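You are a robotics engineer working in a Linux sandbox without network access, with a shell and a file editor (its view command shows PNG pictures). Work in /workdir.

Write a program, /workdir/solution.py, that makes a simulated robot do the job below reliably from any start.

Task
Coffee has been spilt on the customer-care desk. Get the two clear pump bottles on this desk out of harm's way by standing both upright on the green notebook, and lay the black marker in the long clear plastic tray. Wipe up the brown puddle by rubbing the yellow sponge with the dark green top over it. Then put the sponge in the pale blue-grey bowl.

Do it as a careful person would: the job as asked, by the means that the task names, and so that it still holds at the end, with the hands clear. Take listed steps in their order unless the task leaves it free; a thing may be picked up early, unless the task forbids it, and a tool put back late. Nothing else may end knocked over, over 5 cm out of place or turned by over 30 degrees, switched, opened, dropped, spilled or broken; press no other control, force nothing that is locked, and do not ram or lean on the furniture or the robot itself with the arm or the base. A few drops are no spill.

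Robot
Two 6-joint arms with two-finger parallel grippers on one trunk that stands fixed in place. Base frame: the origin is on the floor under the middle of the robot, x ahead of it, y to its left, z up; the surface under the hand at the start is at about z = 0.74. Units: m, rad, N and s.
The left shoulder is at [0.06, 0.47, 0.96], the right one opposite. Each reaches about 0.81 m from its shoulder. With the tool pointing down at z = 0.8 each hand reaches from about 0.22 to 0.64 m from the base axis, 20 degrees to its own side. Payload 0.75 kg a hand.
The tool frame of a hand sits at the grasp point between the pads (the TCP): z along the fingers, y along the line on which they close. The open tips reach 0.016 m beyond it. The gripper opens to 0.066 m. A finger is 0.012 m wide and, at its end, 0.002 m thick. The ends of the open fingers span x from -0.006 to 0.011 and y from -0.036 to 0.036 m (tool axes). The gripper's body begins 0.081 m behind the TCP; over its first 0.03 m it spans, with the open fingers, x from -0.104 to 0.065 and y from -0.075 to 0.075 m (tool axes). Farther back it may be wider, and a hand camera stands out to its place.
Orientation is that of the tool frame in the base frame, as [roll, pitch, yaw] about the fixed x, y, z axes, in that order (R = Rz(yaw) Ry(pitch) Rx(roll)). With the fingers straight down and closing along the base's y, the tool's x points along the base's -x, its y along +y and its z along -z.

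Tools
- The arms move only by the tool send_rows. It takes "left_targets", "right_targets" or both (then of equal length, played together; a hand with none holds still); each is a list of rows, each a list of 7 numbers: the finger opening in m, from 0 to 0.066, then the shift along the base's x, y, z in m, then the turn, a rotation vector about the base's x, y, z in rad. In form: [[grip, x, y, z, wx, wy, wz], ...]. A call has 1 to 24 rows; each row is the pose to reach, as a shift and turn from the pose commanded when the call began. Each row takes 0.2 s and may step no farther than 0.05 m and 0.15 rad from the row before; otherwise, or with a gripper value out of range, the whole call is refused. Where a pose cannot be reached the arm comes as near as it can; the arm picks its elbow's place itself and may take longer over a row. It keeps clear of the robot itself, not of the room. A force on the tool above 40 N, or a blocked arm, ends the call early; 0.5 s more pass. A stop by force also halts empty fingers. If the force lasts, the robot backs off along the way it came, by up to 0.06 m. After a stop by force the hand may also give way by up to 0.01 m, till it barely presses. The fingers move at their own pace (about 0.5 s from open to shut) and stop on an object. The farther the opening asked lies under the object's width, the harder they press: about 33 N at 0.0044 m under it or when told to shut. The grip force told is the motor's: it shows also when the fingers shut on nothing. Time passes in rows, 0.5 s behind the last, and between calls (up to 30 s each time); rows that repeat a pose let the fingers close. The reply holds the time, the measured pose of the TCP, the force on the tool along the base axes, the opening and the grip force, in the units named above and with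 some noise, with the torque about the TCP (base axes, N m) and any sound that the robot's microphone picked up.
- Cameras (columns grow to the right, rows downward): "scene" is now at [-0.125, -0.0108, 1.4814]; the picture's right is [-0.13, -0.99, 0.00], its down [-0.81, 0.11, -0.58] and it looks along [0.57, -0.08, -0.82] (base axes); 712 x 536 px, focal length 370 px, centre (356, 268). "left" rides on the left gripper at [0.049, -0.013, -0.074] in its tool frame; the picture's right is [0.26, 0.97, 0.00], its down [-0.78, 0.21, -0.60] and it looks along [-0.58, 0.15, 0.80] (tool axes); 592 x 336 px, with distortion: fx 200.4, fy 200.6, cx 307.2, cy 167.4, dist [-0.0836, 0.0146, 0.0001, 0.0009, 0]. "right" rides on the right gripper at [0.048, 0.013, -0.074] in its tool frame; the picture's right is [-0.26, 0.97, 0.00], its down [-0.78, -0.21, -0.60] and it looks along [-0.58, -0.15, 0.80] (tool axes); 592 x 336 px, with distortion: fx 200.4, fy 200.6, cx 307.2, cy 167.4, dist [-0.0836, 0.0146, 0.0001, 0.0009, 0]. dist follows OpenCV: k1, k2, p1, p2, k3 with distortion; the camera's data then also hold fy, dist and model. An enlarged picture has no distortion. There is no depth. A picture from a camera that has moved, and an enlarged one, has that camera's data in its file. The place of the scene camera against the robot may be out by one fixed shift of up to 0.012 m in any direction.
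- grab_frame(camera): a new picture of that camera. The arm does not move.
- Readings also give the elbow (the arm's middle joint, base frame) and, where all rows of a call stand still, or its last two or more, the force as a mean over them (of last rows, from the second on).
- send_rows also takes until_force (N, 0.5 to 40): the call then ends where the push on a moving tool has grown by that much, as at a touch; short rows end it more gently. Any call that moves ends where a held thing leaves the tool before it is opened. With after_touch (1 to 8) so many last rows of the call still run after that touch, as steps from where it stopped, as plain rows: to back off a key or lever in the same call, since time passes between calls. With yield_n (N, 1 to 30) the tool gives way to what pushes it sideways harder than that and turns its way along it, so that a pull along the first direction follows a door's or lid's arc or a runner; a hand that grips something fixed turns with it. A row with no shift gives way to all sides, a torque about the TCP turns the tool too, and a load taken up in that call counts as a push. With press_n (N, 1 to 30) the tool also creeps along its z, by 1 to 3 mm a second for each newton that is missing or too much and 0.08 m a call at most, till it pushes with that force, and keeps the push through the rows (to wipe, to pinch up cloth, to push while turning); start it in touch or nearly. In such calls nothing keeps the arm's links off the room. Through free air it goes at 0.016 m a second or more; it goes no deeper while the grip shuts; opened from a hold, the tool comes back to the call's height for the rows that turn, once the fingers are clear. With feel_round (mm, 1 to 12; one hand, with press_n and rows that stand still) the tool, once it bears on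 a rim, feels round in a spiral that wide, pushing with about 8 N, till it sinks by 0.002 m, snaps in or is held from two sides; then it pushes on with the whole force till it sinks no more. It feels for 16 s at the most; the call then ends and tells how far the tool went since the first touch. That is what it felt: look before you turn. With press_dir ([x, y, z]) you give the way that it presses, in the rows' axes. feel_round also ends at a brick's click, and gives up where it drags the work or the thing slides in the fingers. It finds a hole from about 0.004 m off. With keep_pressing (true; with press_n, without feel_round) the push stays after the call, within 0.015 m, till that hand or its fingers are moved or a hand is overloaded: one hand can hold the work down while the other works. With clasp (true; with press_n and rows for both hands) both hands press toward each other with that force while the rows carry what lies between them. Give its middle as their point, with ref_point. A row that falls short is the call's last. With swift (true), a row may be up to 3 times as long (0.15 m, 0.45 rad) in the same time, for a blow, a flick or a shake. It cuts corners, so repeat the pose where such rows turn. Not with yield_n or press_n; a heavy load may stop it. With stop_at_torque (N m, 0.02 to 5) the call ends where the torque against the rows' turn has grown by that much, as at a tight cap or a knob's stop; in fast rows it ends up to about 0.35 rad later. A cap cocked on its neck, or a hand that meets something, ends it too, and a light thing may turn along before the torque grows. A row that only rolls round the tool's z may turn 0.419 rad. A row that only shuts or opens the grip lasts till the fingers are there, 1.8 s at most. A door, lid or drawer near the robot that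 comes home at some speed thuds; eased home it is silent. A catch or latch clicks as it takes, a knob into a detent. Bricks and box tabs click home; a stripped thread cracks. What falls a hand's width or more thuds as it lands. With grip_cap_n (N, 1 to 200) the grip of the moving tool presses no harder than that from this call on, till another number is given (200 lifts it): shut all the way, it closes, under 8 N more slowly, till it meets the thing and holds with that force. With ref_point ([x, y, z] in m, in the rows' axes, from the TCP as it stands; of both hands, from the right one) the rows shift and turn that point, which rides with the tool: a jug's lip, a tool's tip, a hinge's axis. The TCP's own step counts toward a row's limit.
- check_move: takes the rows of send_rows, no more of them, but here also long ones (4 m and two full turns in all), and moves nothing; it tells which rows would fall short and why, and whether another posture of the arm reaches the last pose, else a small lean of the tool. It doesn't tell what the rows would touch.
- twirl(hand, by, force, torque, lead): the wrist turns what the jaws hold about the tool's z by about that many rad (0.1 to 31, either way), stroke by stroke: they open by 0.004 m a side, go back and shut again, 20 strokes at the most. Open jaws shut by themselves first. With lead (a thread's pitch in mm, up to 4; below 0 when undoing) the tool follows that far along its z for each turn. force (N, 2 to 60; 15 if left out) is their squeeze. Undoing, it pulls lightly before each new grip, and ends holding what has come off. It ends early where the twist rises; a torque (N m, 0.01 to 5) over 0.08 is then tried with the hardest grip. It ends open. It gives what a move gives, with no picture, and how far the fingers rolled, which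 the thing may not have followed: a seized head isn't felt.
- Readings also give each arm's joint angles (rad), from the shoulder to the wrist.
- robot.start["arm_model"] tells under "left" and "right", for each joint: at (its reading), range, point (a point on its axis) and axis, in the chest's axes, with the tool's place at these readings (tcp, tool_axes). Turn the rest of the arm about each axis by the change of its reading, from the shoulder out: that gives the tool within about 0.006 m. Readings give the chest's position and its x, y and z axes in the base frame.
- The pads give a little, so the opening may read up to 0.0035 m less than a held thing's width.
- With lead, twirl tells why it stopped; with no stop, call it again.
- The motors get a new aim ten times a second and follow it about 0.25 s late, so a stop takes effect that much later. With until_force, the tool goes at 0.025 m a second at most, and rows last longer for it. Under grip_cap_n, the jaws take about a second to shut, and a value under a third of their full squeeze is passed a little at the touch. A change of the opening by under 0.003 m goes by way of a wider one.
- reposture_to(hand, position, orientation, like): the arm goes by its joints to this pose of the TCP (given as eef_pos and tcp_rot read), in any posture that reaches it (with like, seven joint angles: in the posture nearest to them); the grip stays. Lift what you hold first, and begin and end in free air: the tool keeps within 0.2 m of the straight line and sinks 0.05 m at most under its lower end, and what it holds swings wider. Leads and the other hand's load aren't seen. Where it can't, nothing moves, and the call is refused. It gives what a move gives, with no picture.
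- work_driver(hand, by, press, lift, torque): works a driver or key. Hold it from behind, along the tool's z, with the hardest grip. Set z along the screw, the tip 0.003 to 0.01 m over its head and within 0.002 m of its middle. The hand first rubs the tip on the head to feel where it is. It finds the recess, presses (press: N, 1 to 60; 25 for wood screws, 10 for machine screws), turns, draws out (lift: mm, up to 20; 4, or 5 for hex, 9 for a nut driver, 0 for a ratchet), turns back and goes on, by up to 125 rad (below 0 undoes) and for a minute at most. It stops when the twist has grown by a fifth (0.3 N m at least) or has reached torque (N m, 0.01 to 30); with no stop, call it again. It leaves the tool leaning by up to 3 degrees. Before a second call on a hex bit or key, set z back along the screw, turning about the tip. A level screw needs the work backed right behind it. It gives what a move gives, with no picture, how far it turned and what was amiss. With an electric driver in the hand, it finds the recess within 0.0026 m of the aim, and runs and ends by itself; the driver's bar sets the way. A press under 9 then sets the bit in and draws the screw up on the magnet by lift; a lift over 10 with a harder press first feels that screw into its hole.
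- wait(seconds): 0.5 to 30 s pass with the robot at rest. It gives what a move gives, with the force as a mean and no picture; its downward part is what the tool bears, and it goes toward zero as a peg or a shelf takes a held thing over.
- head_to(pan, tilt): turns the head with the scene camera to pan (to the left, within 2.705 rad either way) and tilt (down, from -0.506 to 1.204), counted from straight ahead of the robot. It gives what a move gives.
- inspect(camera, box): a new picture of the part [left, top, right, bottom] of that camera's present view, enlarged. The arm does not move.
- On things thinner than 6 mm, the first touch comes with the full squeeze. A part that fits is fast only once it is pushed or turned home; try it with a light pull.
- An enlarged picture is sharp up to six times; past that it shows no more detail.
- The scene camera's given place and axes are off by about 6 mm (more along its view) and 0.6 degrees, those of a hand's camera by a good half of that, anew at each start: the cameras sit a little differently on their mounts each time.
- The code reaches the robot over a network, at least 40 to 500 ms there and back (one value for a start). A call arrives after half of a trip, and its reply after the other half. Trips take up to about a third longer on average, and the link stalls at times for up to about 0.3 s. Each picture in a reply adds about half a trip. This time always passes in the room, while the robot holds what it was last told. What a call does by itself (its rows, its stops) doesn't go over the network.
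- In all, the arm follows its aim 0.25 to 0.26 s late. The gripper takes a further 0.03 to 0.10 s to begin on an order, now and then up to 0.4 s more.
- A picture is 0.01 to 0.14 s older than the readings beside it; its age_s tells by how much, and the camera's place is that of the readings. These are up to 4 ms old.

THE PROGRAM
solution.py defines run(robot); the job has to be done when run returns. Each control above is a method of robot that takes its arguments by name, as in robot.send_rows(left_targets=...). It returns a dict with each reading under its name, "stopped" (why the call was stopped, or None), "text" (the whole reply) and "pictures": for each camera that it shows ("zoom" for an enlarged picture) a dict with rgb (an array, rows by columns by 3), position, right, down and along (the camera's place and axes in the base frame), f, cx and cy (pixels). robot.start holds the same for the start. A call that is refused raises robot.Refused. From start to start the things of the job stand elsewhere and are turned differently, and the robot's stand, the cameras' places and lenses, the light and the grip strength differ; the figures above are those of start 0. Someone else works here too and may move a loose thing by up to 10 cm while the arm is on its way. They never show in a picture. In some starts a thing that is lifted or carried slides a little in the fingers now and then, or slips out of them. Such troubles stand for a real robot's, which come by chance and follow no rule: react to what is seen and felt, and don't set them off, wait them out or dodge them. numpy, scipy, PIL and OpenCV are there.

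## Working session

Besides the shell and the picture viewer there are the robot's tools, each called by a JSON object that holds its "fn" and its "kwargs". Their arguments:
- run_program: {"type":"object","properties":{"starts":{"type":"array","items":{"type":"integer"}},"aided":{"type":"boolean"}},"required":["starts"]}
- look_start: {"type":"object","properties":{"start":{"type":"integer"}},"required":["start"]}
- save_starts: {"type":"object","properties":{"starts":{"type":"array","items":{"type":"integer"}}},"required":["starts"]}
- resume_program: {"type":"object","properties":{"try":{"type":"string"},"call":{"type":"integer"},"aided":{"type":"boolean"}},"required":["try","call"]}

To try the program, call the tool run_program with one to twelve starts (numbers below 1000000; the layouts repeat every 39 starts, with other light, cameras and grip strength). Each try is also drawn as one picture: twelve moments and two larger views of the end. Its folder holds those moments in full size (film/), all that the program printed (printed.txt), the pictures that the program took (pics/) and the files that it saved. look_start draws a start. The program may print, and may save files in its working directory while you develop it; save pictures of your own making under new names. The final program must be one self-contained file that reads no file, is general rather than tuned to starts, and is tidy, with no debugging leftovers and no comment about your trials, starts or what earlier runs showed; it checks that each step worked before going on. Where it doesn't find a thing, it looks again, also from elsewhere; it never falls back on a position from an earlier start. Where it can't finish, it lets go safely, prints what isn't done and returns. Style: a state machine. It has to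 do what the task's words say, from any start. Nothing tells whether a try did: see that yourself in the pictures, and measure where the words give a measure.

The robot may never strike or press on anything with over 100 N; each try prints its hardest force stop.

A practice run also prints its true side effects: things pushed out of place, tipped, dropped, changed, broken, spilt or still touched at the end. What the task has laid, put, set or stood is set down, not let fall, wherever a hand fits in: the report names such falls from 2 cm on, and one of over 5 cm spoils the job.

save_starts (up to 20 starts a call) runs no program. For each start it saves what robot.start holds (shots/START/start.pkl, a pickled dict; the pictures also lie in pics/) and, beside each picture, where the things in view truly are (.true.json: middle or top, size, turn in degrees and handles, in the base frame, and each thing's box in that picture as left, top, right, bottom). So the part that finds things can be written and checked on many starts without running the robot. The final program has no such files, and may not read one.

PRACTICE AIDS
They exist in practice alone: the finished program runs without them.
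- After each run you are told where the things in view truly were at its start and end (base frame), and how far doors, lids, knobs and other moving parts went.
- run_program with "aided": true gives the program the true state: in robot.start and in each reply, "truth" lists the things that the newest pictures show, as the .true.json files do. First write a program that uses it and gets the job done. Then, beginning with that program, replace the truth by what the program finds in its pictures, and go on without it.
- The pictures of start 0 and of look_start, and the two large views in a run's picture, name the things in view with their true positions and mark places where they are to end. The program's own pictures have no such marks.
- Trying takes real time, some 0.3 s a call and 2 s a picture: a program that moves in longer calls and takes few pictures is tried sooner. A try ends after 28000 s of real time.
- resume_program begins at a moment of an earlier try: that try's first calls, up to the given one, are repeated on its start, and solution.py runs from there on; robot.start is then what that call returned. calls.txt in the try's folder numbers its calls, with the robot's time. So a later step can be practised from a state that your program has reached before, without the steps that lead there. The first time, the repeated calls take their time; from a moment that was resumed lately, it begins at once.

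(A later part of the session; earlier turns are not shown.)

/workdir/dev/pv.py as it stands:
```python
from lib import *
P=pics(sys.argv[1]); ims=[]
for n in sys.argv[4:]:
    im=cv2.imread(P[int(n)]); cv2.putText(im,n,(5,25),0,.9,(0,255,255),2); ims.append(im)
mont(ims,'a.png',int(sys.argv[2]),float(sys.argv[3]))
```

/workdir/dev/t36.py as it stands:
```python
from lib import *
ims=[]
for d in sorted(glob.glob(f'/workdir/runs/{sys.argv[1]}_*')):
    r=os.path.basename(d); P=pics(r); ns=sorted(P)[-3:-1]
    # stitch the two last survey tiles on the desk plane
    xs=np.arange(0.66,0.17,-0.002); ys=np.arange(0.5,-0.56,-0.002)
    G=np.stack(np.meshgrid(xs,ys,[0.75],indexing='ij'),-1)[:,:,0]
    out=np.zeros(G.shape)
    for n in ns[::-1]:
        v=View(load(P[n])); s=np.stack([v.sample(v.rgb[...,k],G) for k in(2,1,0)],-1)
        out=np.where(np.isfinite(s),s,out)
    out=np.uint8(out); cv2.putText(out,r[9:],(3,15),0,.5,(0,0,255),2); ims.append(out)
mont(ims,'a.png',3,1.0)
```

```bash
cd /workdir/dev; python t36.py 062; ls /workdir/runs/062_start1068; cat /workdir/runs/062_start1068/printed.txt; cat /workdir/runs/062_start1068/calls.txt | cut -c1-200 | head -120
```

```text
calls.txt
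film
film.png
pics
printed.txt
solution.py
Setback in survey: not to be seen: bottle
Setback in survey: not to be seen: bottle
Setback in survey: not to be seen: bottle
Setback in survey: not to be seen: bottle
Not done: standing both bottles on the notebook; laying the marker in the tray; wiping up the puddle; putting the sponge in the bowl
1 0.2 s grab_frame
2 1.5 s reposture_to
3 7.2 s send_rows
4 7.6 s grab_frame
5 8.9 s reposture_to
6 13.7 s send_rows
7 15.1 s head_to
8 15.4 s grab_frame
9 16.1 s inspect
10 16.6 s inspect
11 39.2 s send_rows
12 39.6 s inspect
13 40.4 s inspect
14 43.2 s send_rows
15 45.4 s send_rows
16 45.8 s grab_frame
17 49.2 s send_rows
18 49.6 s grab_frame
19 52.2 s send_rows
20 52.6 s grab_frame
21 54.8 s send_rows
22 56.7 s send_rows
23 57.0 s grab_frame
24 57.7 s inspect
25 59.6 s send_rows
26 62.0 s send_rows
27 62.4 s grab_frame
28 65.2 s send_rows
29 65.6 s grab_frame
30 66.2 s inspect
31 67.2 s inspect
32 71.5 s send_rows
33 71.8 s grab_frame
34 74.8 s send_rows
35 75.2 s grab_frame
36 78.3 s send_rows
37 78.7 s grab_frame
38 81.7 s send_rows
39 82.1 s grab_frame
40 85.0 s send_rows
41 85.5 s grab_frame
42 88.5 s send_rows
43 88.9 s grab_frame
44 91.8 s send_rows
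45 92.1 s grab_frame
46 95.0 s send_rows
47 95.4 s grab_frame
48 96.0 s inspect
49 98.4 s send_rows
50 100.4 s send_rows
51 102.5 s send_rows
52 104.5 s send_rows
53 106.3 s send_rows
54 108.2 s send_rows
55 109.9 s send_rows
56 112.9 s send_rows
57 118.0 s send_rows
58 118.4 s inspect
59 118.9 s inspect
60 124.0 s head_to
61 124.3 s grab_frame
62 124.8 s inspect
63 125.4 s inspect
64 130.7 s head_to
65 131.0 s grab_frame
66 131.5 s inspect
67 132.1 s inspect
68 140.7 s send_rows
69 141.0 s grab_frame
70 145.2 s send_rows
71 149.3 s send_rows
72 149.7 s grab_frame
73 153.7 s send_rows
74 161.6 s reposture_to
75 163.4 s send_rows
76 164.7 s send_rows
77 166.6 s send_rows
78 168.2 s head_to
79 168.6 s grab_frame
80 169.2 s inspect
81 169.8 s inspect
82 174.4 s head_to
83 174.8 s grab_frame
84 175.4 s inspect
85 175.9 s inspect
86 180.8 s head_to
87 181.2 s grab_frame
88 181.7 s inspect
89 182.3 s inspect
90 191.2 s send_rows
91 191.5 s grab_frame
92 195.5 s send_rows
93 199.6 s send_rows
94 200.0 s grab_frame
95 204.1 s send_rows
96 212.1 s reposture_to
97 213.9 s send_rows
98 215.2 s send_rows
99 217.1 s send_rows
100 218.7 s head_to
101 219.1 s grab_frame
102 219.7 s inspect
103 220.3 s inspect
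104 225.0 s head_to
105 225.4 s grab_frame
106 225.9 s inspect
107 226.5 s inspect
108 233.6 s head_to
109 234.0 s grab_frame
110 234.6 s inspect
111 235.2 s inspect
112 245.8 s send_rows
113 246.2 s grab_frame
114 250.3 s send_rows
115 254.4 s send_rows
116 254.7 s grab_frame
117 258.8 s send_rows
118 267.4 s reposture_to
119 269.3 s send_rows
120 270.5 s send_rows
```

View /workdir/dev/a.png

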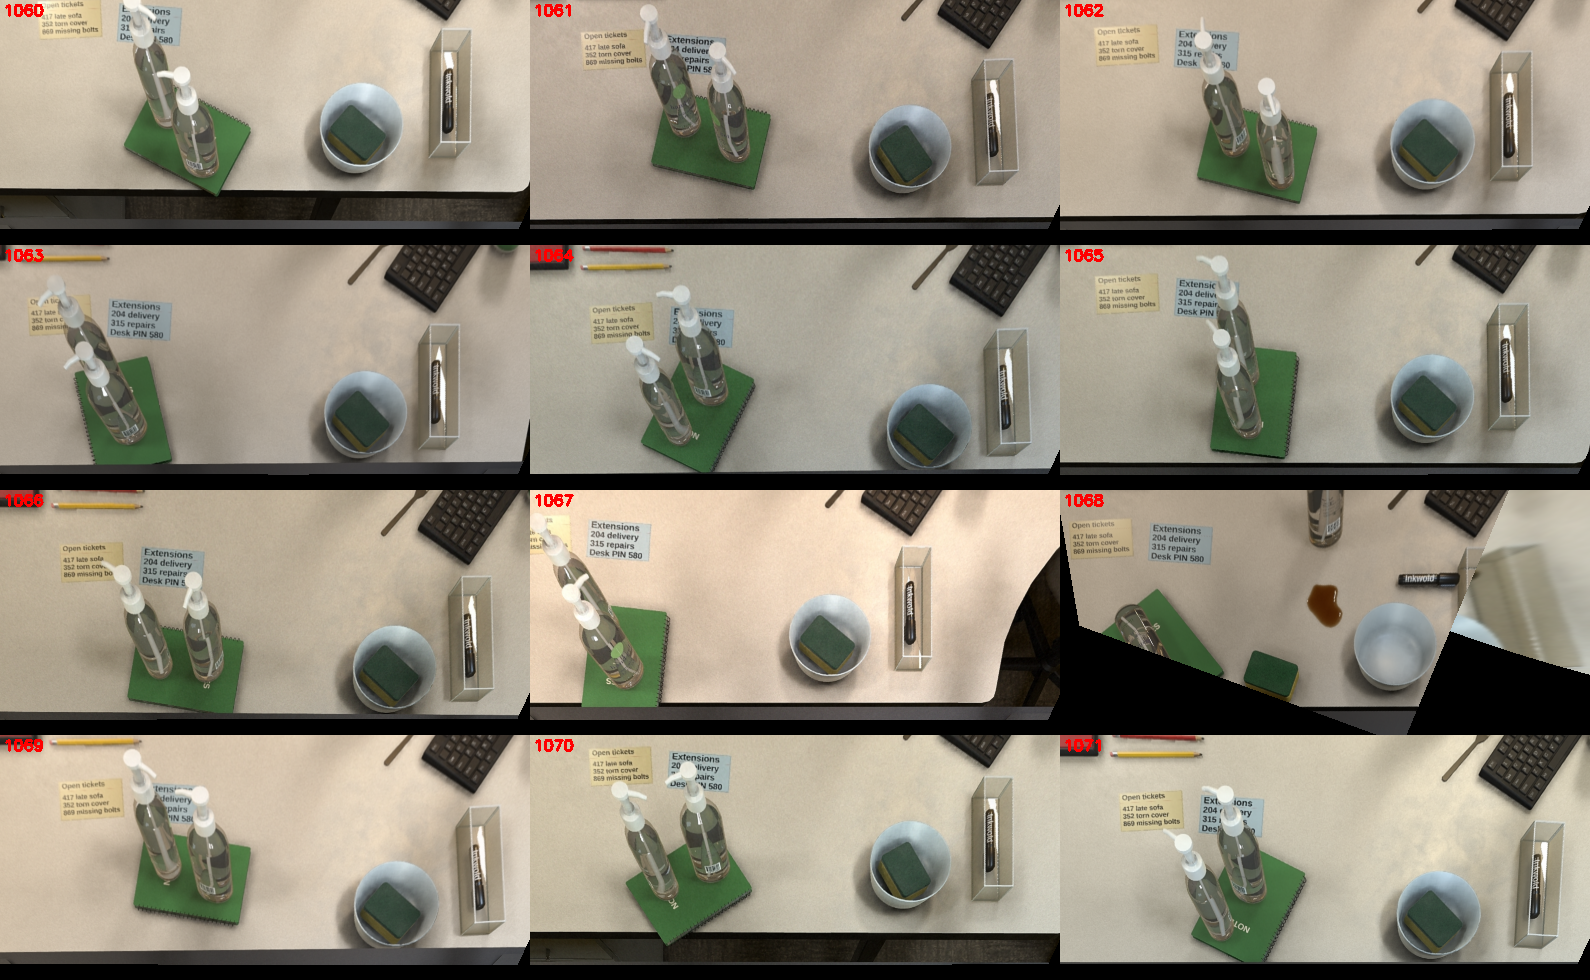

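```bash
cd /workdir/dev; python pv.py 062_start1068 4 0.7 29 30 31 33 35 37 39 41 43 45 47 48 58 59; ls /workdir/runs/062_start1068/pics | head -100 | tr '\n' ' '; ls /workdir/runs/062_start1068/film
```

```text
000_left.json 000_left.png 000_right.json 000_right.png 000_scene.json 000_scene.png 001_left.json 001_left.png 005_right.json 005_right.png 010_scene.json 010_scene.png 011_zoom.json 011_zoom.png 012_zoom.json 012_zoom.png 015_zoom.json 015_zoom.png 016_zoom.json 016_zoom.png 020_left.json 020_left.png 022_left.json 022_left.png 025_left.json 025_left.png 028_left.json 028_left.png 029_zoom.json 029_zoom.png 033_left.json 033_left.png 036_left.json 036_left.png 037_zoom.json 037_zoom.png 038_zoom.json 038_zoom.png 041_left.json 041_left.png 043_left.json 043_left.png 046_left.json 046_left.png 048_left.json 048_left.png 051_left.json 051_left.png 053_left.json 053_left.png 056_left.json 056_left.png 058_left.json 058_left.png 059_zoom.json 059_zoom.png 072_zoom.json 072_zoom.png 073_zoom.json 073_zoom.png 076_scene.json 076_scene.png 077_zoom.json 077_zoom.png 078_zoom.json 078_zoom.png 080_scene.json 080_scene.png 081_zoom.json 081_zoom.png 082_zoom.json 082_zoom.png 085_left.json 085_left.png 089_right.json 089_right.png 097_scene.json 097_scene.png 098_zoom.json 098_zoom.png 099_zoom.json 099_zoom.png 101_scene.json 101_scene.png 102_zoom.json 102_zoom.png 103_zoom.json 103_zoom.png 105_scene.json 105_scene.png 106_zoom.json 106_zoom.png 107_zoom.json 107_zoom.png 110_left.json 110_left.png 113_right.json 113_right.png 122_scene.json 122_scene.png 00_0s.png
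01_15s.png
02_58s.png
03_78s.png
04_104s.png
05_124s.png
06_162s.png
07_181s.png
08_219s.png
09_250s.png
10_289s.png
11_329s.png
```

View /workdir/dev/a.png

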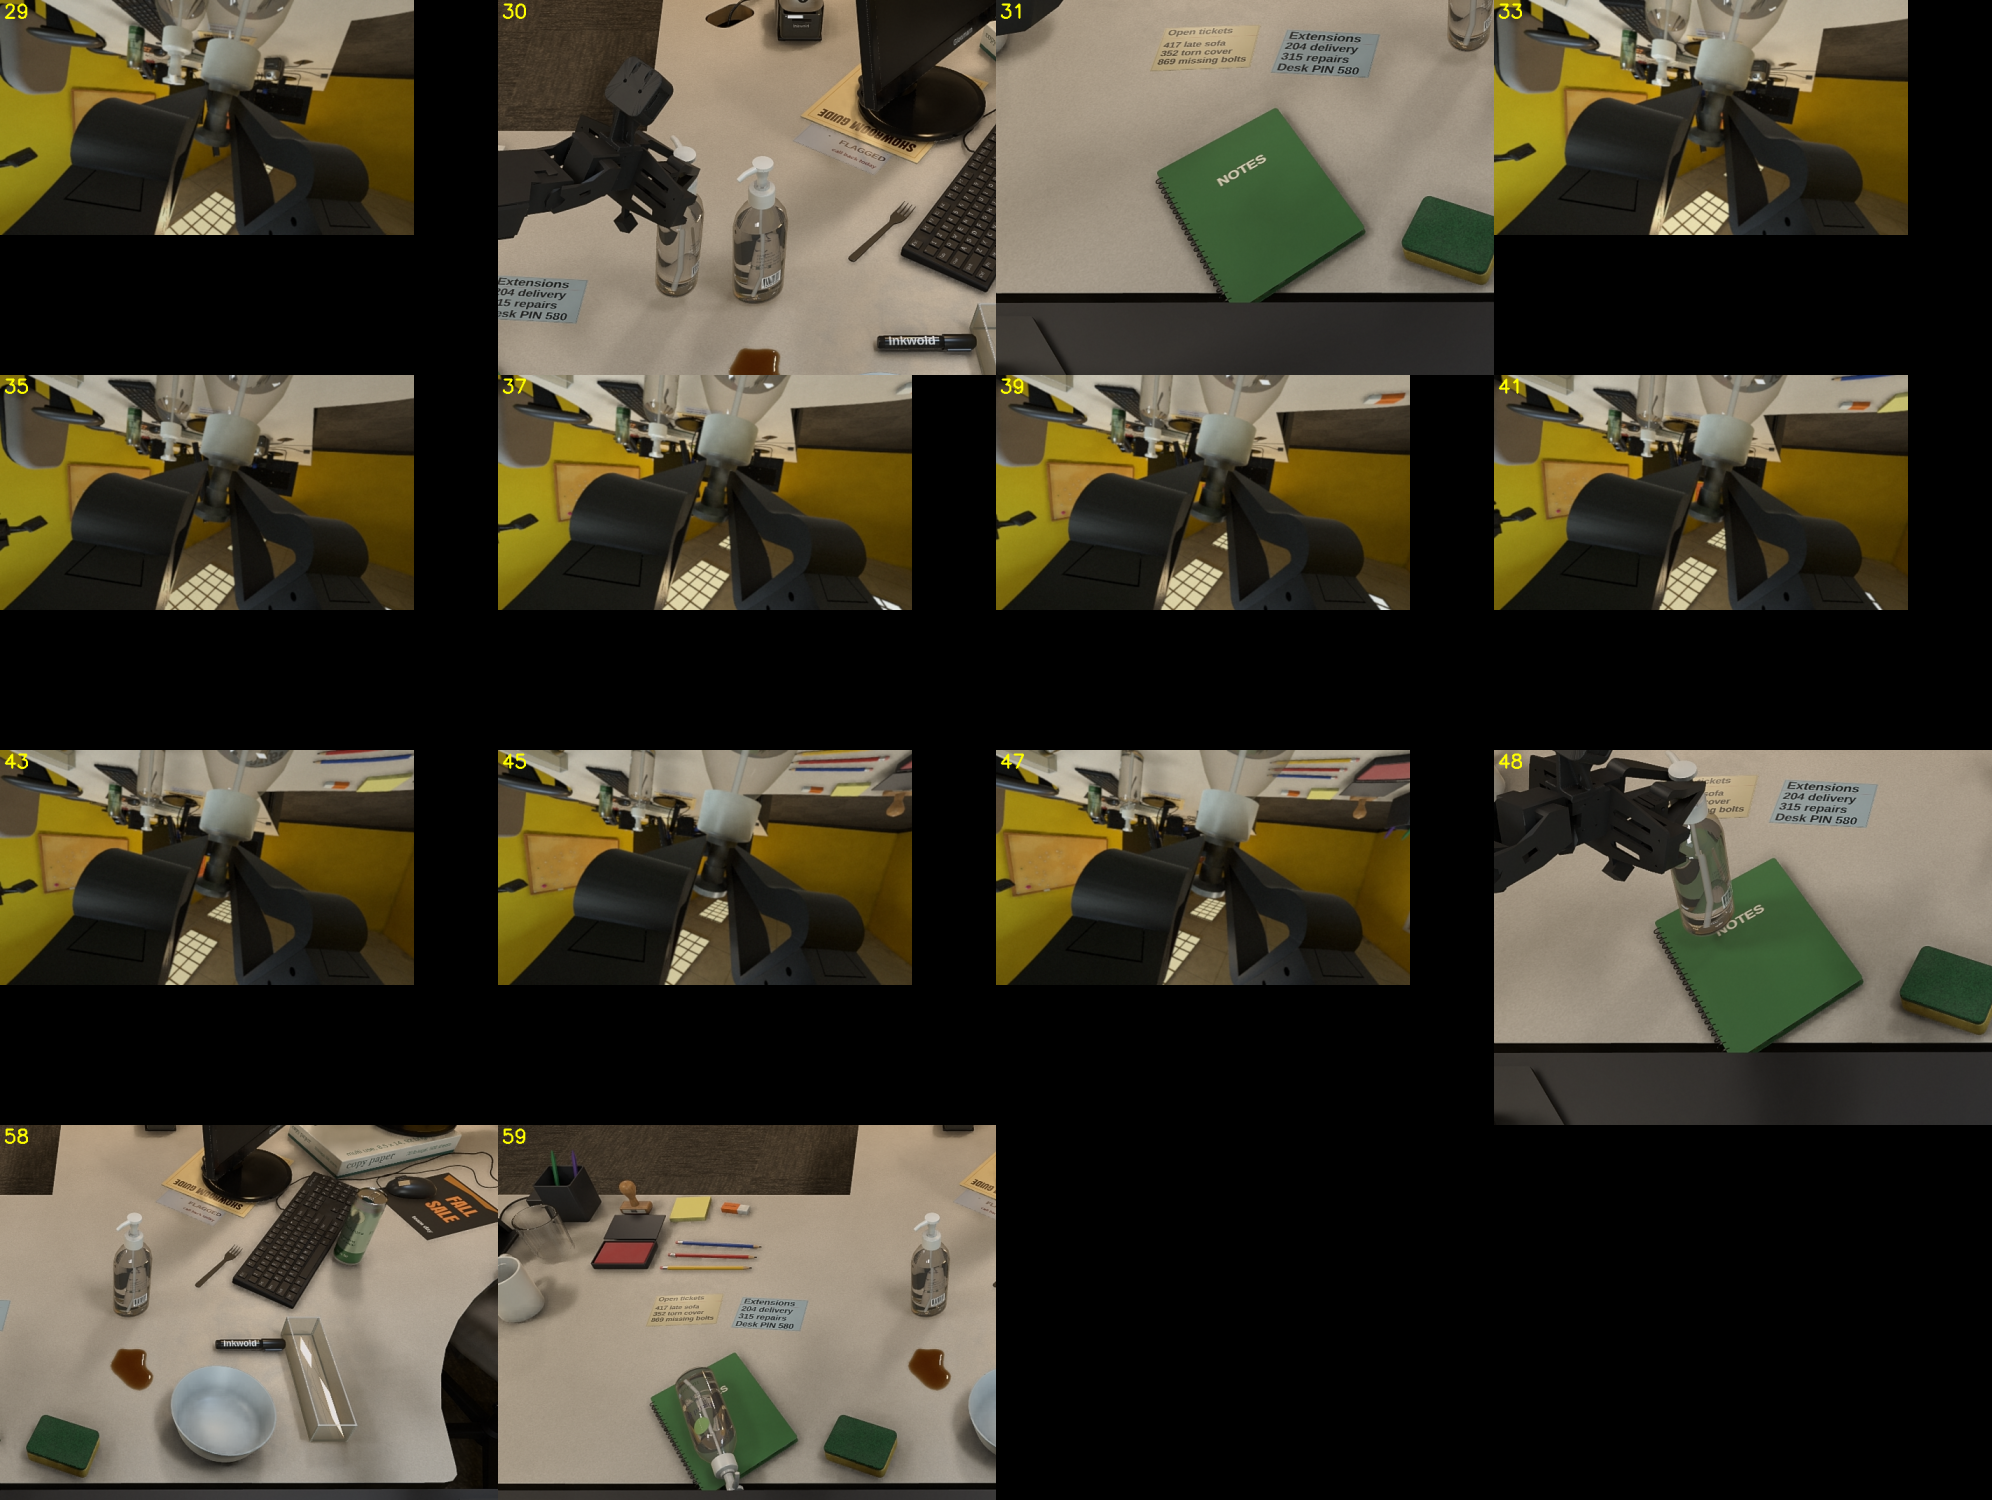

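```bash
cd /workdir/dev; wc -l src/*.py; cat src/a_head.py; sed -n 1,420p src/f_job.py
```

```text
   64 src/a_head.py
  204 src/b_arm.py
  288 src/c_see.py
  142 src/d_eyes.py
  245 src/e_plan.py
  500 src/f_job.py
 1443 total
"""Clear the customer-care desk and wipe up the coffee.

A state machine stands both pump bottles on the notebook, lays the marker in
the tray, wipes the puddle with the sponge and puts the sponge in the bowl.
The head camera finds the things and checks every step; the hand cameras guide
the last centimetres, since the arms' readings are only roughly true.
"""
from collections import Counter, namedtuple
from contextlib import suppress

import cv2
import numpy as np
from scipy.ndimage import map_coordinates
from scipy.spatial import KDTree
from scipy.spatial.transform import Rotation

DESK = 0.74
UP = np.array([0.0, 0.0, 1.0])
OPEN = 0.066
FIRM, GENTLE = 200, 7.4           # caps on the grip's force
TIP = 0.016                       # the fingertips reach this far beyond the TCP
DOWN = np.pi / 2                  # pitch of a tool that points straight down


class Setback(Exception):
    """A step did not work out; the state machine decides how to go on."""


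class Halt(Setback):
    """A move was cut short, but may go on: the load stirred, or an outstretched arm's friction passed for a push."""


def turn(vector):
    return cv2.Rodrigues(np.asarray(vector, float))[0]


def turn_vector(matrix):
    return Rotation.from_matrix(matrix).as_rotvec()


def unit(vectors):
    return vectors / np.linalg.norm(vectors, axis=-1, keepdims=True)


def level(angle):
    return np.array([np.cos(angle), np.sin(angle), 0.0])


def bearing(vector):
    return np.arctan2(vector[1], vector[0])


def wrap(angle, period=2 * np.pi):
    return (angle + period / 2) % period - period / 2


def at(place, z):
    return np.array([place[0], place[1], z])


def apart(a, b):
    return np.hypot(a[0] - b[0], a[1] - b[1])


# ---------------------------------------------------------------- the job

BOTTLES, MARKING, WIPING, STOWING = GOALS = (
    "standing both bottles on the notebook", "laying the marker in the tray",
    "wiping up the puddle", "putting the sponge in the bowl")
TRIES = {BOTTLES: 8, MARKING: 6, WIPING: 8, STOWING: 6}
MOST_WIPES, MOST_RETURNS = 5, 3
SQUEEZED = 0.046                  # the width of the gripped sponge
ON_COLLAR = 0.026                 # a narrower grip on a bottle holds only its pump
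SOUND_GRIPS = {PUMP.name: (0.007, 0.04), MARKER.name: (0.011, 0.025), SPONGE.name: (0.027, 0.064)}


class Job:
    """The state machine: each state does one step and returns the next state."""

    def __init__(self, robot):
        self.robot = robot
        self.arms = [Arm(robot, "left"), Arm(robot, "right")]
        self.eyes = Eyes(robot)
        self.goal, self.tries = BOTTLES, Counter()
        self.held = EMPTY
        self.grasp = self.collar = self.puddle = self.stains = self.unswept = self.bowl_home = None
        self.sag = 0.0
        self.wipes = self.returns = 0

    def run(self):
        state = self.begin
        while state:
            try:
                state = state()
            except (Setback, self.robot.Refused) as trouble:
                print(f"Setback in {state.__name__}: {trouble}")
                self.tries["setbacks"] += 1
                if self.tries["setbacks"] > 16:
                    state = self.give_up
                else:
                    state = self.recover

    # ------------------------------------------------------------ helpers

    def obstacles(self, *but):
        return np.vstack([PLATE] + [posts(thing, seen) for thing in THINGS
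                                    if not any(thing is other for other in but)
                                    for seen in self.eyes.known[thing.name]])

    def travel(self, pose, *but):
        arm, obstacles = self.arm, self.obstacles(*but)
        if clearance(arm, [pose], obstacles, arm.gap, self.held) < -0.004:
            raise Setback("there is no room for the hand")
        arm.go(*route(arm, pose, obstacles, self.held), step=0.02 if len(self.held) else 0.035)

    def park(self):
        for arm in self.arms:
            if np.linalg.norm(arm.place - arm.rest.place) > 0.03:
                self.arm, arm.grip = arm, OPEN
                self.travel(arm.rest)

    def view_from_hands(self):
        """Views of the desk from above, for what the head cannot see."""
        tiles = []
        for arm in self.arms:
            self.arm = arm
            self.travel(Pose(arm.rest.place * [1.2, 0.45, 1], np.radians(50)))
            tiles.append((self.eyes.hand_view(arm), arm.place * [1.2, 0.6, 1]))
            self.park()
        return tiles

    def home_in(self, thing, place, reach):
        seen = self.eyes.peer(self.arm, thing, place, reach)
        if seen is None or self.eyes.mistaken(thing, seen):
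            raise Setback(f"the hand does not see the {thing.name} where it was")
        return seen

    def keep_sight(self, thing, before):
        """Follow a thing from its last sighting, as a new search may slide along one that is partly out of view."""
        view = self.eyes.hand_view(self.arm)
        seen = refine(view, thing.tint(view), thing, before, LOOSE)
        return seen if seen.score > thing.least else self.home_in(thing, before.place, (0.015, 0.015, 0))

    def check_place(self, pose):
        if np.linalg.norm(self.arm.place - pose.place) > 0.008:
            raise Setback("the hand is held off its place")

    def check_grip(self, thing, gaps=None):
        narrowest, widest = gaps or SOUND_GRIPS[thing.name]
        if not narrowest < self.arm.gap < widest or not self.arm.gripping:
            raise Setback(f"the fingers do not hold the {thing.name} well")

    def let_go(self, opening, back):
        """Open the fingers and draw them back along their length."""
        arm = self.arm
        self.held, arm.load = EMPTY, 0.0
        arm.go(arm.pose, learn=False)
        arm.jaws(opening)
        arm.go(within_reach(arm, shifted(arm.pose, -back * arm.axes[:, 2])), step=0.012)

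    # ------------------------------------------------------------ deciding

    def begin(self):
        for arm in self.arms:
            self.eyes.hand_view(arm)
            arm.anchor()
            arm.go(within_reach(arm, arm.pose._replace(place=at(arm.place, 1.08))), arm.rest)
        return self.survey

    def survey(self):
        """Find everything with the hands clear, if need be from several places."""
        self.park()
        missing, tiles = THINGS, []
        for pan in (0.0, 0.35, -0.35):
            tiles += self.eyes.look(pan)
            missing = [thing for thing in missing if not self.eyes.find(thing, tiles)]
            if self.puddle is None:
                patches = [puddle_in(view, tile, 0.3) for view, tile in tiles]
                self.puddle = max((wet - self.eyes.shift for wet in patches if wet is not None),
                                  key=len, default=None)
            if not missing and self.puddle is not None:
                return self.decide
        tiles += self.view_from_hands()
        missing = [thing.name for thing in missing if not self.eyes.find(thing, tiles, 0.6)]
        if missing or self.puddle is None:
            self.tries["setbacks"] += 4
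            raise Setback(f"not to be seen: {', '.join(missing) or 'puddle'}")
        return self.decide

    def decide(self):
        """Take up the first goal that is not met."""
        if self.bowl_home is None:
            self.bowl_home = self.eyes[BOWL].place - self.eyes.shift
        if self.bottles()[0]:
            self.goal, state = BOTTLES, self.fetch_bottle
        elif self.bowl_astray() and self.returns < MOST_RETURNS:
            return self.return_bowl
        elif not self.marker_in_tray():
            self.goal, state = MARKING, self.fetch_marker
        elif self.needs_wiping():
            self.goal, state = WIPING, self.fetch_sponge
        elif apart(self.eyes[SPONGE].place, self.eyes[BOWL].place) > 0.03:
            self.goal, state = STOWING, self.fetch_sponge
        else:
            return self.finish
        self.tries[self.goal] += 1
        return state if self.tries[self.goal] <= TRIES[self.goal] else self.give_up

    @property
    def wet(self):
        return self.puddle + self.eyes.shift

    def bottles(self, skip=0):
        """The collars of the bottles that wait on the desk and of those on the notebook."""
        waiting, standing = [], []
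        for seen in self.eyes.known[PUMP.name][skip:]:
            ray = seen.place - self.eyes.whole.eye
            raised = seen.place + ray * NOTEBOOK.height / ray[2]
            if inset(self.eyes[NOTEBOOK], raised) > 0.025:
                standing.append(raised)
            else:
                waiting.append(seen.place)
        return waiting, standing

    def marker_in_tray(self):
        marker, tray = self.eyes[MARKER], self.eyes[TRAY]
        along, across, _ = abs((marker.place - tray.place) @ tray.axes)
        return along < 0.06 and across < 0.022 and abs(wrap(marker.heading - tray.heading, np.pi)) < 0.35

    def bowl_astray(self):
        return apart(self.eyes[BOWL].place, self.bowl_home + self.eyes.shift) > 0.04

    def needs_wiping(self):
        """Look for stains; where the bowl may hide some, go by where the sponge has been."""
        if self.wipes:
            hidden = apart((self.unswept + self.eyes.shift).T, self.eyes[BOWL].place) < 0.12
            self.stains = np.vstack([self.eyes.stains(self.wet) - self.eyes.shift, self.unswept[hidden]])
        return self.wipes == 0 or (len(self.stains) > 12 and self.wipes < MOST_WIPES)

    def recover(self):
        """Set down whatever is held, right where it is, and draw the hand back."""
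        arm = self.arm
        arm.setbacks.append(arm.pose)
        arm.anchor()
        if self.held is HELD_BOTTLE and arm.gripping:
            return self.stand_bottle()
        if len(self.held) and arm.gripping:
            arm.lower(arm.pose, self.grasp.place[2] - 0.012, give=0.008)
            if self.held is HELD_SPONGE:
                return self.shed_sponge()
        self.let_go(max(arm.grip, min(arm.gap + 0.035, OPEN)), 0.07 if arm.place[2] < 1 else 0)
        return self.survey

    def give_up(self):
        for step in (self.recover, self.park):
            with suppress(Setback, self.robot.Refused):
                step()
        print("Not done:", "; ".join(GOALS[GOALS.index(self.goal):]))

    def finish(self):
        undone = [WIPING] * (len(self.stains) > 12) + ["keeping the bowl in its place"] * int(self.bowl_astray())
        print(f"Not done: {'; '.join(undone)}" if undone else "The job is done.")

    # ------------------------------------------------------------ the bottles

    def plan_haul(self, waiting, standing, grip=None):
        return plan_bottles(self.arms, waiting, standing, self.eyes[NOTEBOOK], self.obstacles(PUMP, NOTEBOOK),
                            [self.wet.mean(0), self.eyes[SPONGE].place], grip)

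    def fetch_bottle(self):
        """Close in on a bottle's collar, guided by the hand's camera, and grip it."""
        haul = self.plan_haul(*self.bottles())
        arm = self.arm = haul.arm
        self.eyes.known[PUMP.name].sort(key=lambda seen: apart(seen.place, haul.source))

        def before(collar, back):
            outward = level(bearing(collar - arm.shoulder))
            return Pose(collar + UP * 0.004 - outward * (back + 0.001), haul.pitch)

        self.travel(within_reach(arm, shifted(before(haul.source, 0.085), UP * 0.085)))
        if self.eyes.disturbed(PUMP):
            return self.survey
        arm.go(shifted(before(haul.source, 0.075), UP * 0.02))
        arm.go(before(haul.source, 0.06), step=0.012)
        collar = self.home_in(PUMP, haul.source, (0.036, 0.036, 0.021)).place
        for back in (0.025, 0, 0, 0):
            arm.settle(before(collar, back), 0.004 if back else 0.002)
            collar = self.home_in(PUMP, collar, (0.015, 0.015, 0.009)).place
            if np.linalg.norm(arm.place - before(collar, 0).place) < 0.003:
                break
        self.eyes.agree(PUMP, collar)
        self.grasp, self.collar, self.sag = arm.pose, collar - arm.place, 0.0
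        arm.jaws(0.0)
        self.check_grip(PUMP, (ON_COLLAR, 0.037))
        self.held, arm.load = HELD_BOTTLE, 3.0
        return self.carry_bottle

    def watch_bottle(self):
        """See how far the bottle has sunk in the fingers; their gap tells whether they are still on its collar."""
        arm = self.arm
        self.check_grip(PUMP)
        least, most = (0.0, 0.02) if arm.gap > ON_COLLAR else (0.015, 0.05)
        seen = self.eyes.peer(arm, PUMP, arm.place + self.collar - UP * (least + most) / 2, (0.009, 0.009, 0.018))
        sag = (arm.place + self.collar - seen.place)[2] if seen else np.inf
        self.sag = max(sag, least) if sag < most else max(self.sag, 2 * least)

    def bear_bottle(self, place, lift=0.029):
        """Take the bottle to a place, its foot kept just higher than the notebook or at another lift."""
        arm = self.arm
        for _ in range(4):
            sag, height = self.sag, self.grasp.place[2] + lift + self.sag
            way = [self.grasp._replace(place=at(corner, height)) for corner in (arm.place, place)]
            with suppress(Halt):
                arm.go(*way, step=0.01, learn=lift > NOTEBOOK.height)
            self.watch_bottle()
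            if self.sag < sag + 0.005 and apart(arm.place, place) < 0.01:
                break

    def carry_bottle(self):
        """Carry the bottle in short legs, as it may slide, till it hangs over the notebook.

        Far out, the shoulder is too weak to raise it, so there it is first skimmed inward.
        """
        arm = self.arm
        outward, excess = level(arm.heading(self.grasp)), apart(arm.place, arm.shoulder) - LIFT
        for inward in np.arange(0.02, excess + 0.02, 0.02):
            self.bear_bottle(self.grasp.place - outward * inward, 0.009)
        self.bear_bottle(arm.place)
        self.eyes.moved(PUMP, 1)
        self.eyes.moved(NOTEBOOK)
        for _ in range(3):
            waiting, standing = self.bottles(skip=1)
            spot = self.plan_haul([arm.place] + waiting, standing, (arm, self.grasp.pitch)).spot
            start, end = (self.grasp._replace(place=at(place, arm.place[2])) for place in (arm.place, spot))
            _, way = carry_way(arm, start, end, with_bottles(self.obstacles(PUMP, NOTEBOOK), waiting + standing))
            for pose in lined(way, 0.045):
                self.bear_bottle(pose.place)
            if not self.eyes.moved(NOTEBOOK):
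                break
        return self.stand_bottle

    def stand_bottle(self):
        """Set the bottle down, taking care not to work its pump if it has come to hang by that."""
        arm = self.arm
        standing = self.grasp.place[2] + self.sag + NOTEBOOK.height * (inset(self.eyes[NOTEBOOK], arm.place) > 0)
        arm.lower(self.grasp._replace(place=at(arm.place, min(arm.place[2], standing + 0.012))),
                  standing - (0.02 if arm.gap > ON_COLLAR else 0.005), give=0.003)
        self.eyes[PUMP] = self.eyes[PUMP]._replace(place=arm.place + self.collar)
        self.let_go(OPEN, 0.08)
        return self.survey

    # ------------------------------------------------------------ the marker

    def over_tray(self):
        tray = self.eyes[TRAY]
        return Stage([at(tray.place, 0.825)], both_ways(tray), self.obstacles(MARKER, TRAY), 0.02,
                     rolls=np.radians([0, 12, -12, 20, -20, 28, -28]))

    def fetch_marker(self):
        """Grip the marker by its middle, with the fingertips just off the desk."""
        marker = self.eyes[MARKER]
        pick = Stage([at(marker.place, z) for z in (0.76, 0.83)], both_ways(marker), self.obstacles(MARKER), 0.04)
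        _, arm, pose = plan_grasp(self.arms, [pick, self.over_tray()])
        self.arm, arm.grip, heading = arm, 0.04, arm.heading(pose)
        self.travel(arm.facing(at(marker.place, 0.85) - 0.02 * level(heading), pose.pitch, heading))
        if self.eyes.disturbed(BOWL, TRAY):
            return self.survey
        seen = self.home_in(MARKER, marker.place, (0.04, 0.04, 0))
        for height in (0.815, 0.79):
            heading += wrap(seen.heading - heading, np.pi)
            arm.settle(arm.facing(at(seen.place, height), pose.pitch, heading), 0.004)
            seen = self.keep_sight(MARKER, seen)
        self.eyes.agree(MARKER, at(seen.place, marker.place[2]))
        arm.lower(arm.facing(seen.place + UP * 0.02, pose.pitch, heading), 0.735, give=0.003)
        self.grasp = arm.pose
        arm.jaws(0.0)
        self.check_grip(MARKER)
        self.held = HELD_MARKER
        return self.lay_marker

    def bring(self, thing, vessel, stage):
        """Take a held thing over a vessel, following the vessel if it is moved."""
        self.eyes.moved(vessel)
        for _ in range(3):
            _, pose = best_facing(self.arm, self.grasp.pitch, stage())
            self.travel(pose, thing)
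            self.check_grip(thing)
            if not self.eyes.moved(vessel):
                break
        return pose

    def lay_marker(self):
        """Lower the marker as deep into the tray as the fingers can still open."""
        arm, desk = self.arm, self.grasp.place[2]
        arm.go(shifted(arm.pose, UP * 0.02), step=0.01)
        pose = self.bring(MARKER, TRAY, self.over_tray)
        arm.settle(pose._replace(place=at(pose.place, desk + 0.055)))
        arm.lower(pose._replace(place=at(pose.place, desk + 0.038)), desk + 0.016 + 0.015 * abs(pose.roll))
        opening = arm.gap + 0.0055
        for _ in range(4):
            arm.jaws(opening)
            if arm.gap > opening - 0.0025 or arm.squeeze < 2:
                break
            arm.go(shifted(arm.pose, UP * 0.004), learn=False)
        self.eyes[MARKER] = self.eyes[TRAY]
        self.let_go(opening, 0.07)
        return self.survey

    # ------------------------------------------------------------ the sponge

    def over_puddle(self):
        places = [at(self.wet.mean(0) + 0.025 * level(way), 0.766) for way in ANY_WAY[::4]]
        return Stage(places, ANY_WAY, self.obstacles(SPONGE, NOTEBOOK), SQUEEZED, HELD_SPONGE)

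    def over_bowl(self):
        places = [at(self.eyes[BOWL].place, z) for z in (0.86, 0.772)]
        return Stage(places, ANY_WAY, self.obstacles(SPONGE, BOWL), OPEN)

    def fetch_sponge(self):
        """Work the open fingers over the sponge, which only just fits between them."""
        if self.eyes.sponge_tipped:
            return self.right_sponge
        sponge = self.eyes[SPONGE]
        pick = Stage([at(sponge.place, z) for z in (0.768, 0.83)], both_ways(sponge),
                     self.obstacles(SPONGE, NOTEBOOK), OPEN)
        _, arm, pose = plan_grasp(self.arms, [pick, self.over_bowl()] + [self.over_puddle()] * (self.goal == WIPING))
        self.arm, heading = arm, arm.heading(pose)
        self.travel(arm.facing(at(sponge.place, 0.86) - 0.01 * level(heading), pose.pitch, heading))
        if self.eyes.disturbed(BOWL):
            return self.survey
        seen = self.home_in(SPONGE, sponge.place, (0.04, 0.04, 0))
        for height in (0.045, 0.03):
            heading += wrap(seen.heading - heading, np.pi)
            arm.settle(arm.facing(seen.place + UP * height, pose.pitch, heading), 0.004)
            seen = self.home_in(SPONGE, seen.place, (0.016, 0.016, 0))
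        self.eyes.agree(SPONGE, at(seen.place, sponge.place[2]))
        top = arm.facing(at(seen.place, (seen.place[2] + 2 * sponge.place[2]) / 3), pose.pitch,
                         heading + wrap(seen.heading - heading, np.pi))
        way = min((straddle(arm, top, side) for side in (1, -1)),
                  key=lambda way: strain(arm, way, pick.obstacles, OPEN))
        arm.settle(way[0])
        self.check_place(way[0])
        arm.go(*way[1:3], step=0.005, learn=False)
        self.check_place(way[2])
        seen = self.eyes.peer(arm, SPONGE, top.place, (0.016, 0.016, 0.008), TUMBLING)
        if seen and seen.score > 0.6 and abs(seen.axes[2, 1]) > 0.25:
            raise Setback("the sponge is tipping")
        arm.go(*way[3:], step=0.005, learn=False)
        return self.lift_sponge

    def lift_sponge(self):
        """Grip the sponge and raise it; if the fingers close too far, they hold it askew.

        A strong gripper closes farther too, so each further try is judged more mildly.
        """
        arm = self.arm
        self.grasp, self.held = arm.pose, HELD_SPONGE
        narrowest, widest = SOUND_GRIPS[SPONGE.name]
        gaps = max(SQUEEZED - 0.006 - 0.002 * self.tries[self.goal], narrowest), widest
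        arm.jaws(0.0, GENTLE)
        self.check_grip(SPONGE, gaps)
        arm.go(shifted(arm.pose, UP * 0.025), step=0.01)
        gap = OPEN
        while arm.gap < gap - 0.001:
            gap = arm.gap
            arm.jaws(0.0, GENTLE)
            self.check_grip(SPONGE, gaps)
        return self.wipe if self.goal == WIPING else self.stow_sponge

    def right_sponge(self):
        """Shift a sponge that stands on its edge to where there is room, and tip it back on its foam."""
        sponge = self.eyes[SPONGE]
        pick = Stage([at(sponge.place, z) for z in (0.8, 0.88)], both_ways(sponge), self.obstacles(SPONGE), OPEN)
        _, arm, pose = plan_grasp(self.arms, [pick])
        self.arm, heading = arm, arm.heading(pose)
        self.travel(shifted(pose, UP * 0.08))
        seen = self.home_in(TIPPED_SPONGE, sponge.place, (0.04, 0.04, 0))
        grip = arm.facing(at(seen.place, 0.8), pose.pitch, heading + wrap(seen.heading - heading, np.pi))
        stand, beyond = plan_tipping(arm, grip, sponge.axes[:, 1], pick.obstacles)
        arm.settle(shifted(grip, UP * 0.04), 0.004)
        arm.go(grip, step=0.01)
        arm.jaws(0.0, GENTLE)
        self.check_grip(SPONGE, (0.015, 0.035))
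```

```bash
cd /workdir/dev; python pv.py 062_start1068 3 1.0 16 18 20 23 24 27 ; cp a.png b.png; cat src/b_arm.py
```

```text
# ---------------------------------------------------------------- the arms

# pitch: how far the fingers point down; swing: how far their heading is turned from
# the line that leads out from the shoulder; roll: how far they lean to the side.
Pose = namedtuple("Pose", "place pitch swing roll", defaults=[0.0, 0.0])


def shifted(pose, shift):
    return pose._replace(place=pose.place + shift)


def lined(poses, step):
    """The straight ways through these poses in short steps, without the first pose."""
    path = []
    for a, b in zip(poses, poses[1:]):
        count = int(max(np.linalg.norm(b.place - a.place), abs(b.pitch - a.pitch) / 4,
                        abs(b.swing - a.swing) / 5, abs(b.roll - a.roll) / 4) / step) + 1
        path += [Pose(*(u + (v - u) * k / count for u, v in zip(a, b))) for k in range(1, count + 1)]
    return path


class Arm:
    """One arm and its gripper.

    The joints stick, so each is aimed beyond its goal by a lead that depends
    on its load and direction and is learnt from every free move.
    """

    UPPER, CRANK, FORE, HAND = 0.30585, 0.196, 0.3, 0.1998
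    BENT = 0.3                    # a straighter wrist has to twist far for a small turn of the tool
    TOOL = np.array([[0.0, 0.0, 1.0], [0.0, 1.0, 0.0], [-1.0, 0.0, 0.0]])
    LEAD = np.array([[-2.3, -11, 0, 0, -5.5, -3], [2.3, 1, 1, 0, 0.5, 3]]) * 1e-3
    LEAD_PER_NM = np.array([[0, -3.5, -3, 0, 0, 0], [0, -0.7, 0, 0, 0, 0]]) * 1e-3

    def __init__(self, robot, side):
        self.robot, self.side = robot, side
        outward = 1 if side == "left" else -1
        self.shoulder = np.array([0.06, 0.47 * outward, 0.96])
        self.rest = Pose(np.array([0.33, 0.52 * outward, 1.08]), DOWN)
        self.limits = np.delete(robot.start["arm_model"][side]["range"], 2, axis=0).T
        self.learnt = np.zeros((2, 6))
        self.grip, self.cap, self.load = OPEN, FIRM, 0.0
        self.setbacks = []
        self.read(robot.start)
        self.infer_aim()

    def read(self, reply):
        def value(name):
            return np.array(reply[f"{self.side}_{name}"])
        self.place, self.posture = value("eef_pos"), value("joint angles")
        self.axes = Rotation.from_euler("xyz", value("tcp_rot")).as_matrix()
        self.gap, self.squeeze = float(value("finger_gap")), float(value("gripper_force"))
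        self.gripping = self.gap > 0.006 and self.squeeze > 0.6
        ahead, roll = unit(np.cross(self.axes[:, 1], UP)), np.arcsin(self.axes[2, 1])
        pitch = np.arctan2(-self.axes[:, 0] @ ahead, self.axes[:, 2] @ ahead)
        pose = self.facing(self.place, pitch, bearing(ahead), roll if abs(roll) > 0.1 else 0.0)
        straight = pose.pitch < 1.0 and abs(pose.swing) < 0.1
        self.pose = pose._replace(swing=0.0) if straight else pose

    def facing(self, place, pitch, heading, roll=0.0):
        return Pose(place, pitch, wrap(heading - bearing(place - self.shoulder)), roll)

    def heading(self, pose):
        return bearing(pose.place - self.shoulder) + pose.swing

    def tool(self, pose):
        return turn(UP * self.heading(pose)) @ turn([pose.roll, 0, 0]) @ turn([0, pose.pitch, 0]) @ self.TOOL

    def wrist(self, pose):
        """The wrist's place from the shoulder."""
        return pose.place - self.HAND * self.tool(pose)[:, 2] - self.shoulder

    def stretch(self, pose):
        return np.linalg.norm(self.wrist(pose))

    def forward(self, q):
        """Place and axes of the tool at these joint angles."""
        waist = turn(UP * q[0])
        fore = waist @ turn([0, q[1] + q[2] - np.pi / 2, 0])
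        axes = fore @ turn([q[3], 0, 0]) @ turn([0, q[4], 0]) @ turn([q[5], 0, 0]) @ self.TOOL
        upper = waist @ [np.sin(q[1] + self.CRANK), 0, np.cos(q[1] + self.CRANK)]
        place = self.shoulder + self.UPPER * upper + self.FORE * fore[:, 0] + self.HAND * axes[:, 2]
        return place, axes

    def inverse(self, pose):
        wrist, a, b = self.wrist(pose), self.UPPER, self.FORE
        span = np.clip(np.linalg.norm(wrist), 0.1, 0.6)
        lean = (np.arctan2(np.hypot(*wrist[:2]), wrist[2])
                - np.arccos((a * a + span * span - b * b) / (2 * a * span)))
        bend = np.pi - np.arccos((a * a + b * b - span * span) / (2 * a * b))
        fore = turn(UP * bearing(wrist)) @ turn([0, lean + bend - np.pi / 2, 0])
        rest = fore.T @ self.tool(pose) @ self.TOOL.T
        twist = wrap(np.arctan2(rest[1, 0], -rest[2, 0]), np.pi)
        rest = turn([-twist, 0, 0]) @ rest
        return np.array([bearing(wrist), lean - self.CRANK, bend + self.CRANK, twist,
                         np.arctan2(-rest[2, 0], rest[0, 0]), np.arctan2(-rest[1, 2], rest[1, 1])])

    def leads(self, q):
        """How far beyond its goal each joint is aimed, going down (row 0) and up (row 1)."""
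        upper, fore = np.sin(q[1] + self.CRANK), np.sin(q[1] + q[2])
        hand = fore * np.cos(q[4]) + np.cos(q[1] + q[2]) * np.sin(q[4]) * np.cos(q[3])
        torque = np.zeros(6)
        torque[4] = (0.9 + self.load * self.HAND) * hand
        torque[2] = (4.5 + self.load * self.FORE) * fore + torque[4]
        torque[1] = (7.9 + self.load * self.UPPER) * upper + torque[2]
        return self.LEAD + self.LEAD_PER_NM * torque + self.learnt

    def infer_aim(self):
        """Reckon the aim from where the arm rests, as a stop leaves it unknown."""
        q = self.inverse(self.pose)
        place, axes = self.forward(q + self.leads(q).mean(0))
        self.aim, self.adrift = (place, axes @ self.tool(self.pose).T @ self.axes), True

    def anchor(self):
        """Command the reckoned aim outright, so that it is known, unless the wrist is too straight for that."""
        self.infer_aim()
        if abs(self.posture[5]) > self.BENT:
            angles = Rotation.from_matrix(self.aim[1]).as_euler("xyz")
            with suppress(self.robot.Refused):
                self.read(self.robot.reposture_to(hand=self.side, position=self.aim[0].tolist(),
                                                  orientation=angles.tolist(), like=self.posture.tolist()))
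                self.adrift = False

    def play(self, aims, **options):
        """Send tool poses as rows, split so as to keep within a row's limits."""
        while aims:
            (place, axes), rows = self.aim, []
            while aims and len(rows) < 24:
                shift, twist = aims[0][0] - place, turn_vector(aims[0][1] @ axes.T)
                parts = int(max(np.linalg.norm(shift) / 0.049, np.linalg.norm(twist) / 0.145)) + 1
                place, axes = aims.pop(0) if parts == 1 else (place + shift / parts, turn(twist / parts) @ axes)
                rows.append(np.r_[self.grip, place - self.aim[0], turn_vector(axes @ self.aim[1].T)].tolist())
            reply = self.robot.send_rows(**{f"{self.side}_targets": rows}, **options)
            self.read(reply)
            self.aim, why = (place, axes), reply["stopped"]
            if why or "out of reach" in reply["text"]:
                self.infer_aim()
            if why:
                raise (Halt if "left the tool" in why or self.stretch(self.pose) > 0.55 else Setback)(why)

    def follow(self, path, learn):
        """Run through joint angles, then slacken so that the arm stays where it is."""
        start = reached = self.inverse(self.pose)
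        way, aims = np.zeros(6), []
        for q in path:
            step = np.where(abs(q - reached) > 0.0015, q - reached, 0.0)
            way = np.where(step != 0, np.sign(step), way)
            low, high = self.leads(q)
            lead = (low + high) / 2 + way * (high - low) / 2
            if not aims:
                aims.append(reached + lead)
            reached = reached + step
            aims.append(reached + lead)
        aims += [aims[-1]] * 2 + [reached + self.leads(reached).mean(0)]
        self.play([self.forward(q) for q in aims])
        if learn and self.adrift:
            self.anchor()
        elif learn:
            end = self.inverse(self.pose)
            miss = np.clip(reached - end, -0.012, 0.012) * np.where(abs(end - start) < 0.0015, 1.0, 0.4)
            for j in (0, 1, 2, 4):
                self.learnt[int(way[j] > 0), j] += miss[j] * abs(way[j])
            self.learnt = np.clip(self.learnt, -0.025, 0.025)

    def go(self, *poses, step=0.025, learn=True):
        """Move through poses. After a halt, go on if the fingers hold what they held before."""
        if max(self.stretch(pose) for pose in poses) > 0.597:
            raise Setback(f"the {self.side} arm cannot reach there")
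        path, gap, gripping = lined([self.pose, *poses], step), self.gap, self.gripping
        for _ in range(len(path) + 8):
            with suppress(Halt):
                return self.follow([self.inverse(pose) for pose in path], learn)
            self.jaws(self.grip, self.cap)
            if gripping and (not self.gripping or self.gap < gap - 0.005):
                raise Halt("the load has slipped")
            path = path[np.argmin([np.linalg.norm(pose.place - self.place) for pose in path]):]
        raise Setback(f"the {self.side} arm keeps being halted")

    def settle(self, pose, within=0.002):
        """Go to a pose and correct until the reading is near enough."""
        for _ in range(4):
            self.go(pose, step=0.01)
            if np.linalg.norm(self.place - pose.place) < within:
                break

    def lower(self, pose, lowest, give=0.004):
        """Sink from a pose until something holds the tool up; tell whether it does."""
        height, held = pose.place[2], False
        while height > lowest and not held:
            height, before = max(height - 0.005, lowest), self.place[2]
            self.go(pose._replace(place=at(pose.place, height)), step=0.005, learn=False)
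            held = self.place[2] - height > give and before - self.place[2] < 0.003
        self.go(self.pose, learn=False)
        return held

    def jaws(self, opening, cap=FIRM):
        """Set the fingers and their greatest force; if their hold comes loose meanwhile, set them again."""
        self.grip, self.cap = opening, cap
        for _ in range(10):
            with suppress(Halt):
                return self.play([self.aim] * 2, grip_cap_n=cap)
        raise Setback("the fingers get no hold")
```

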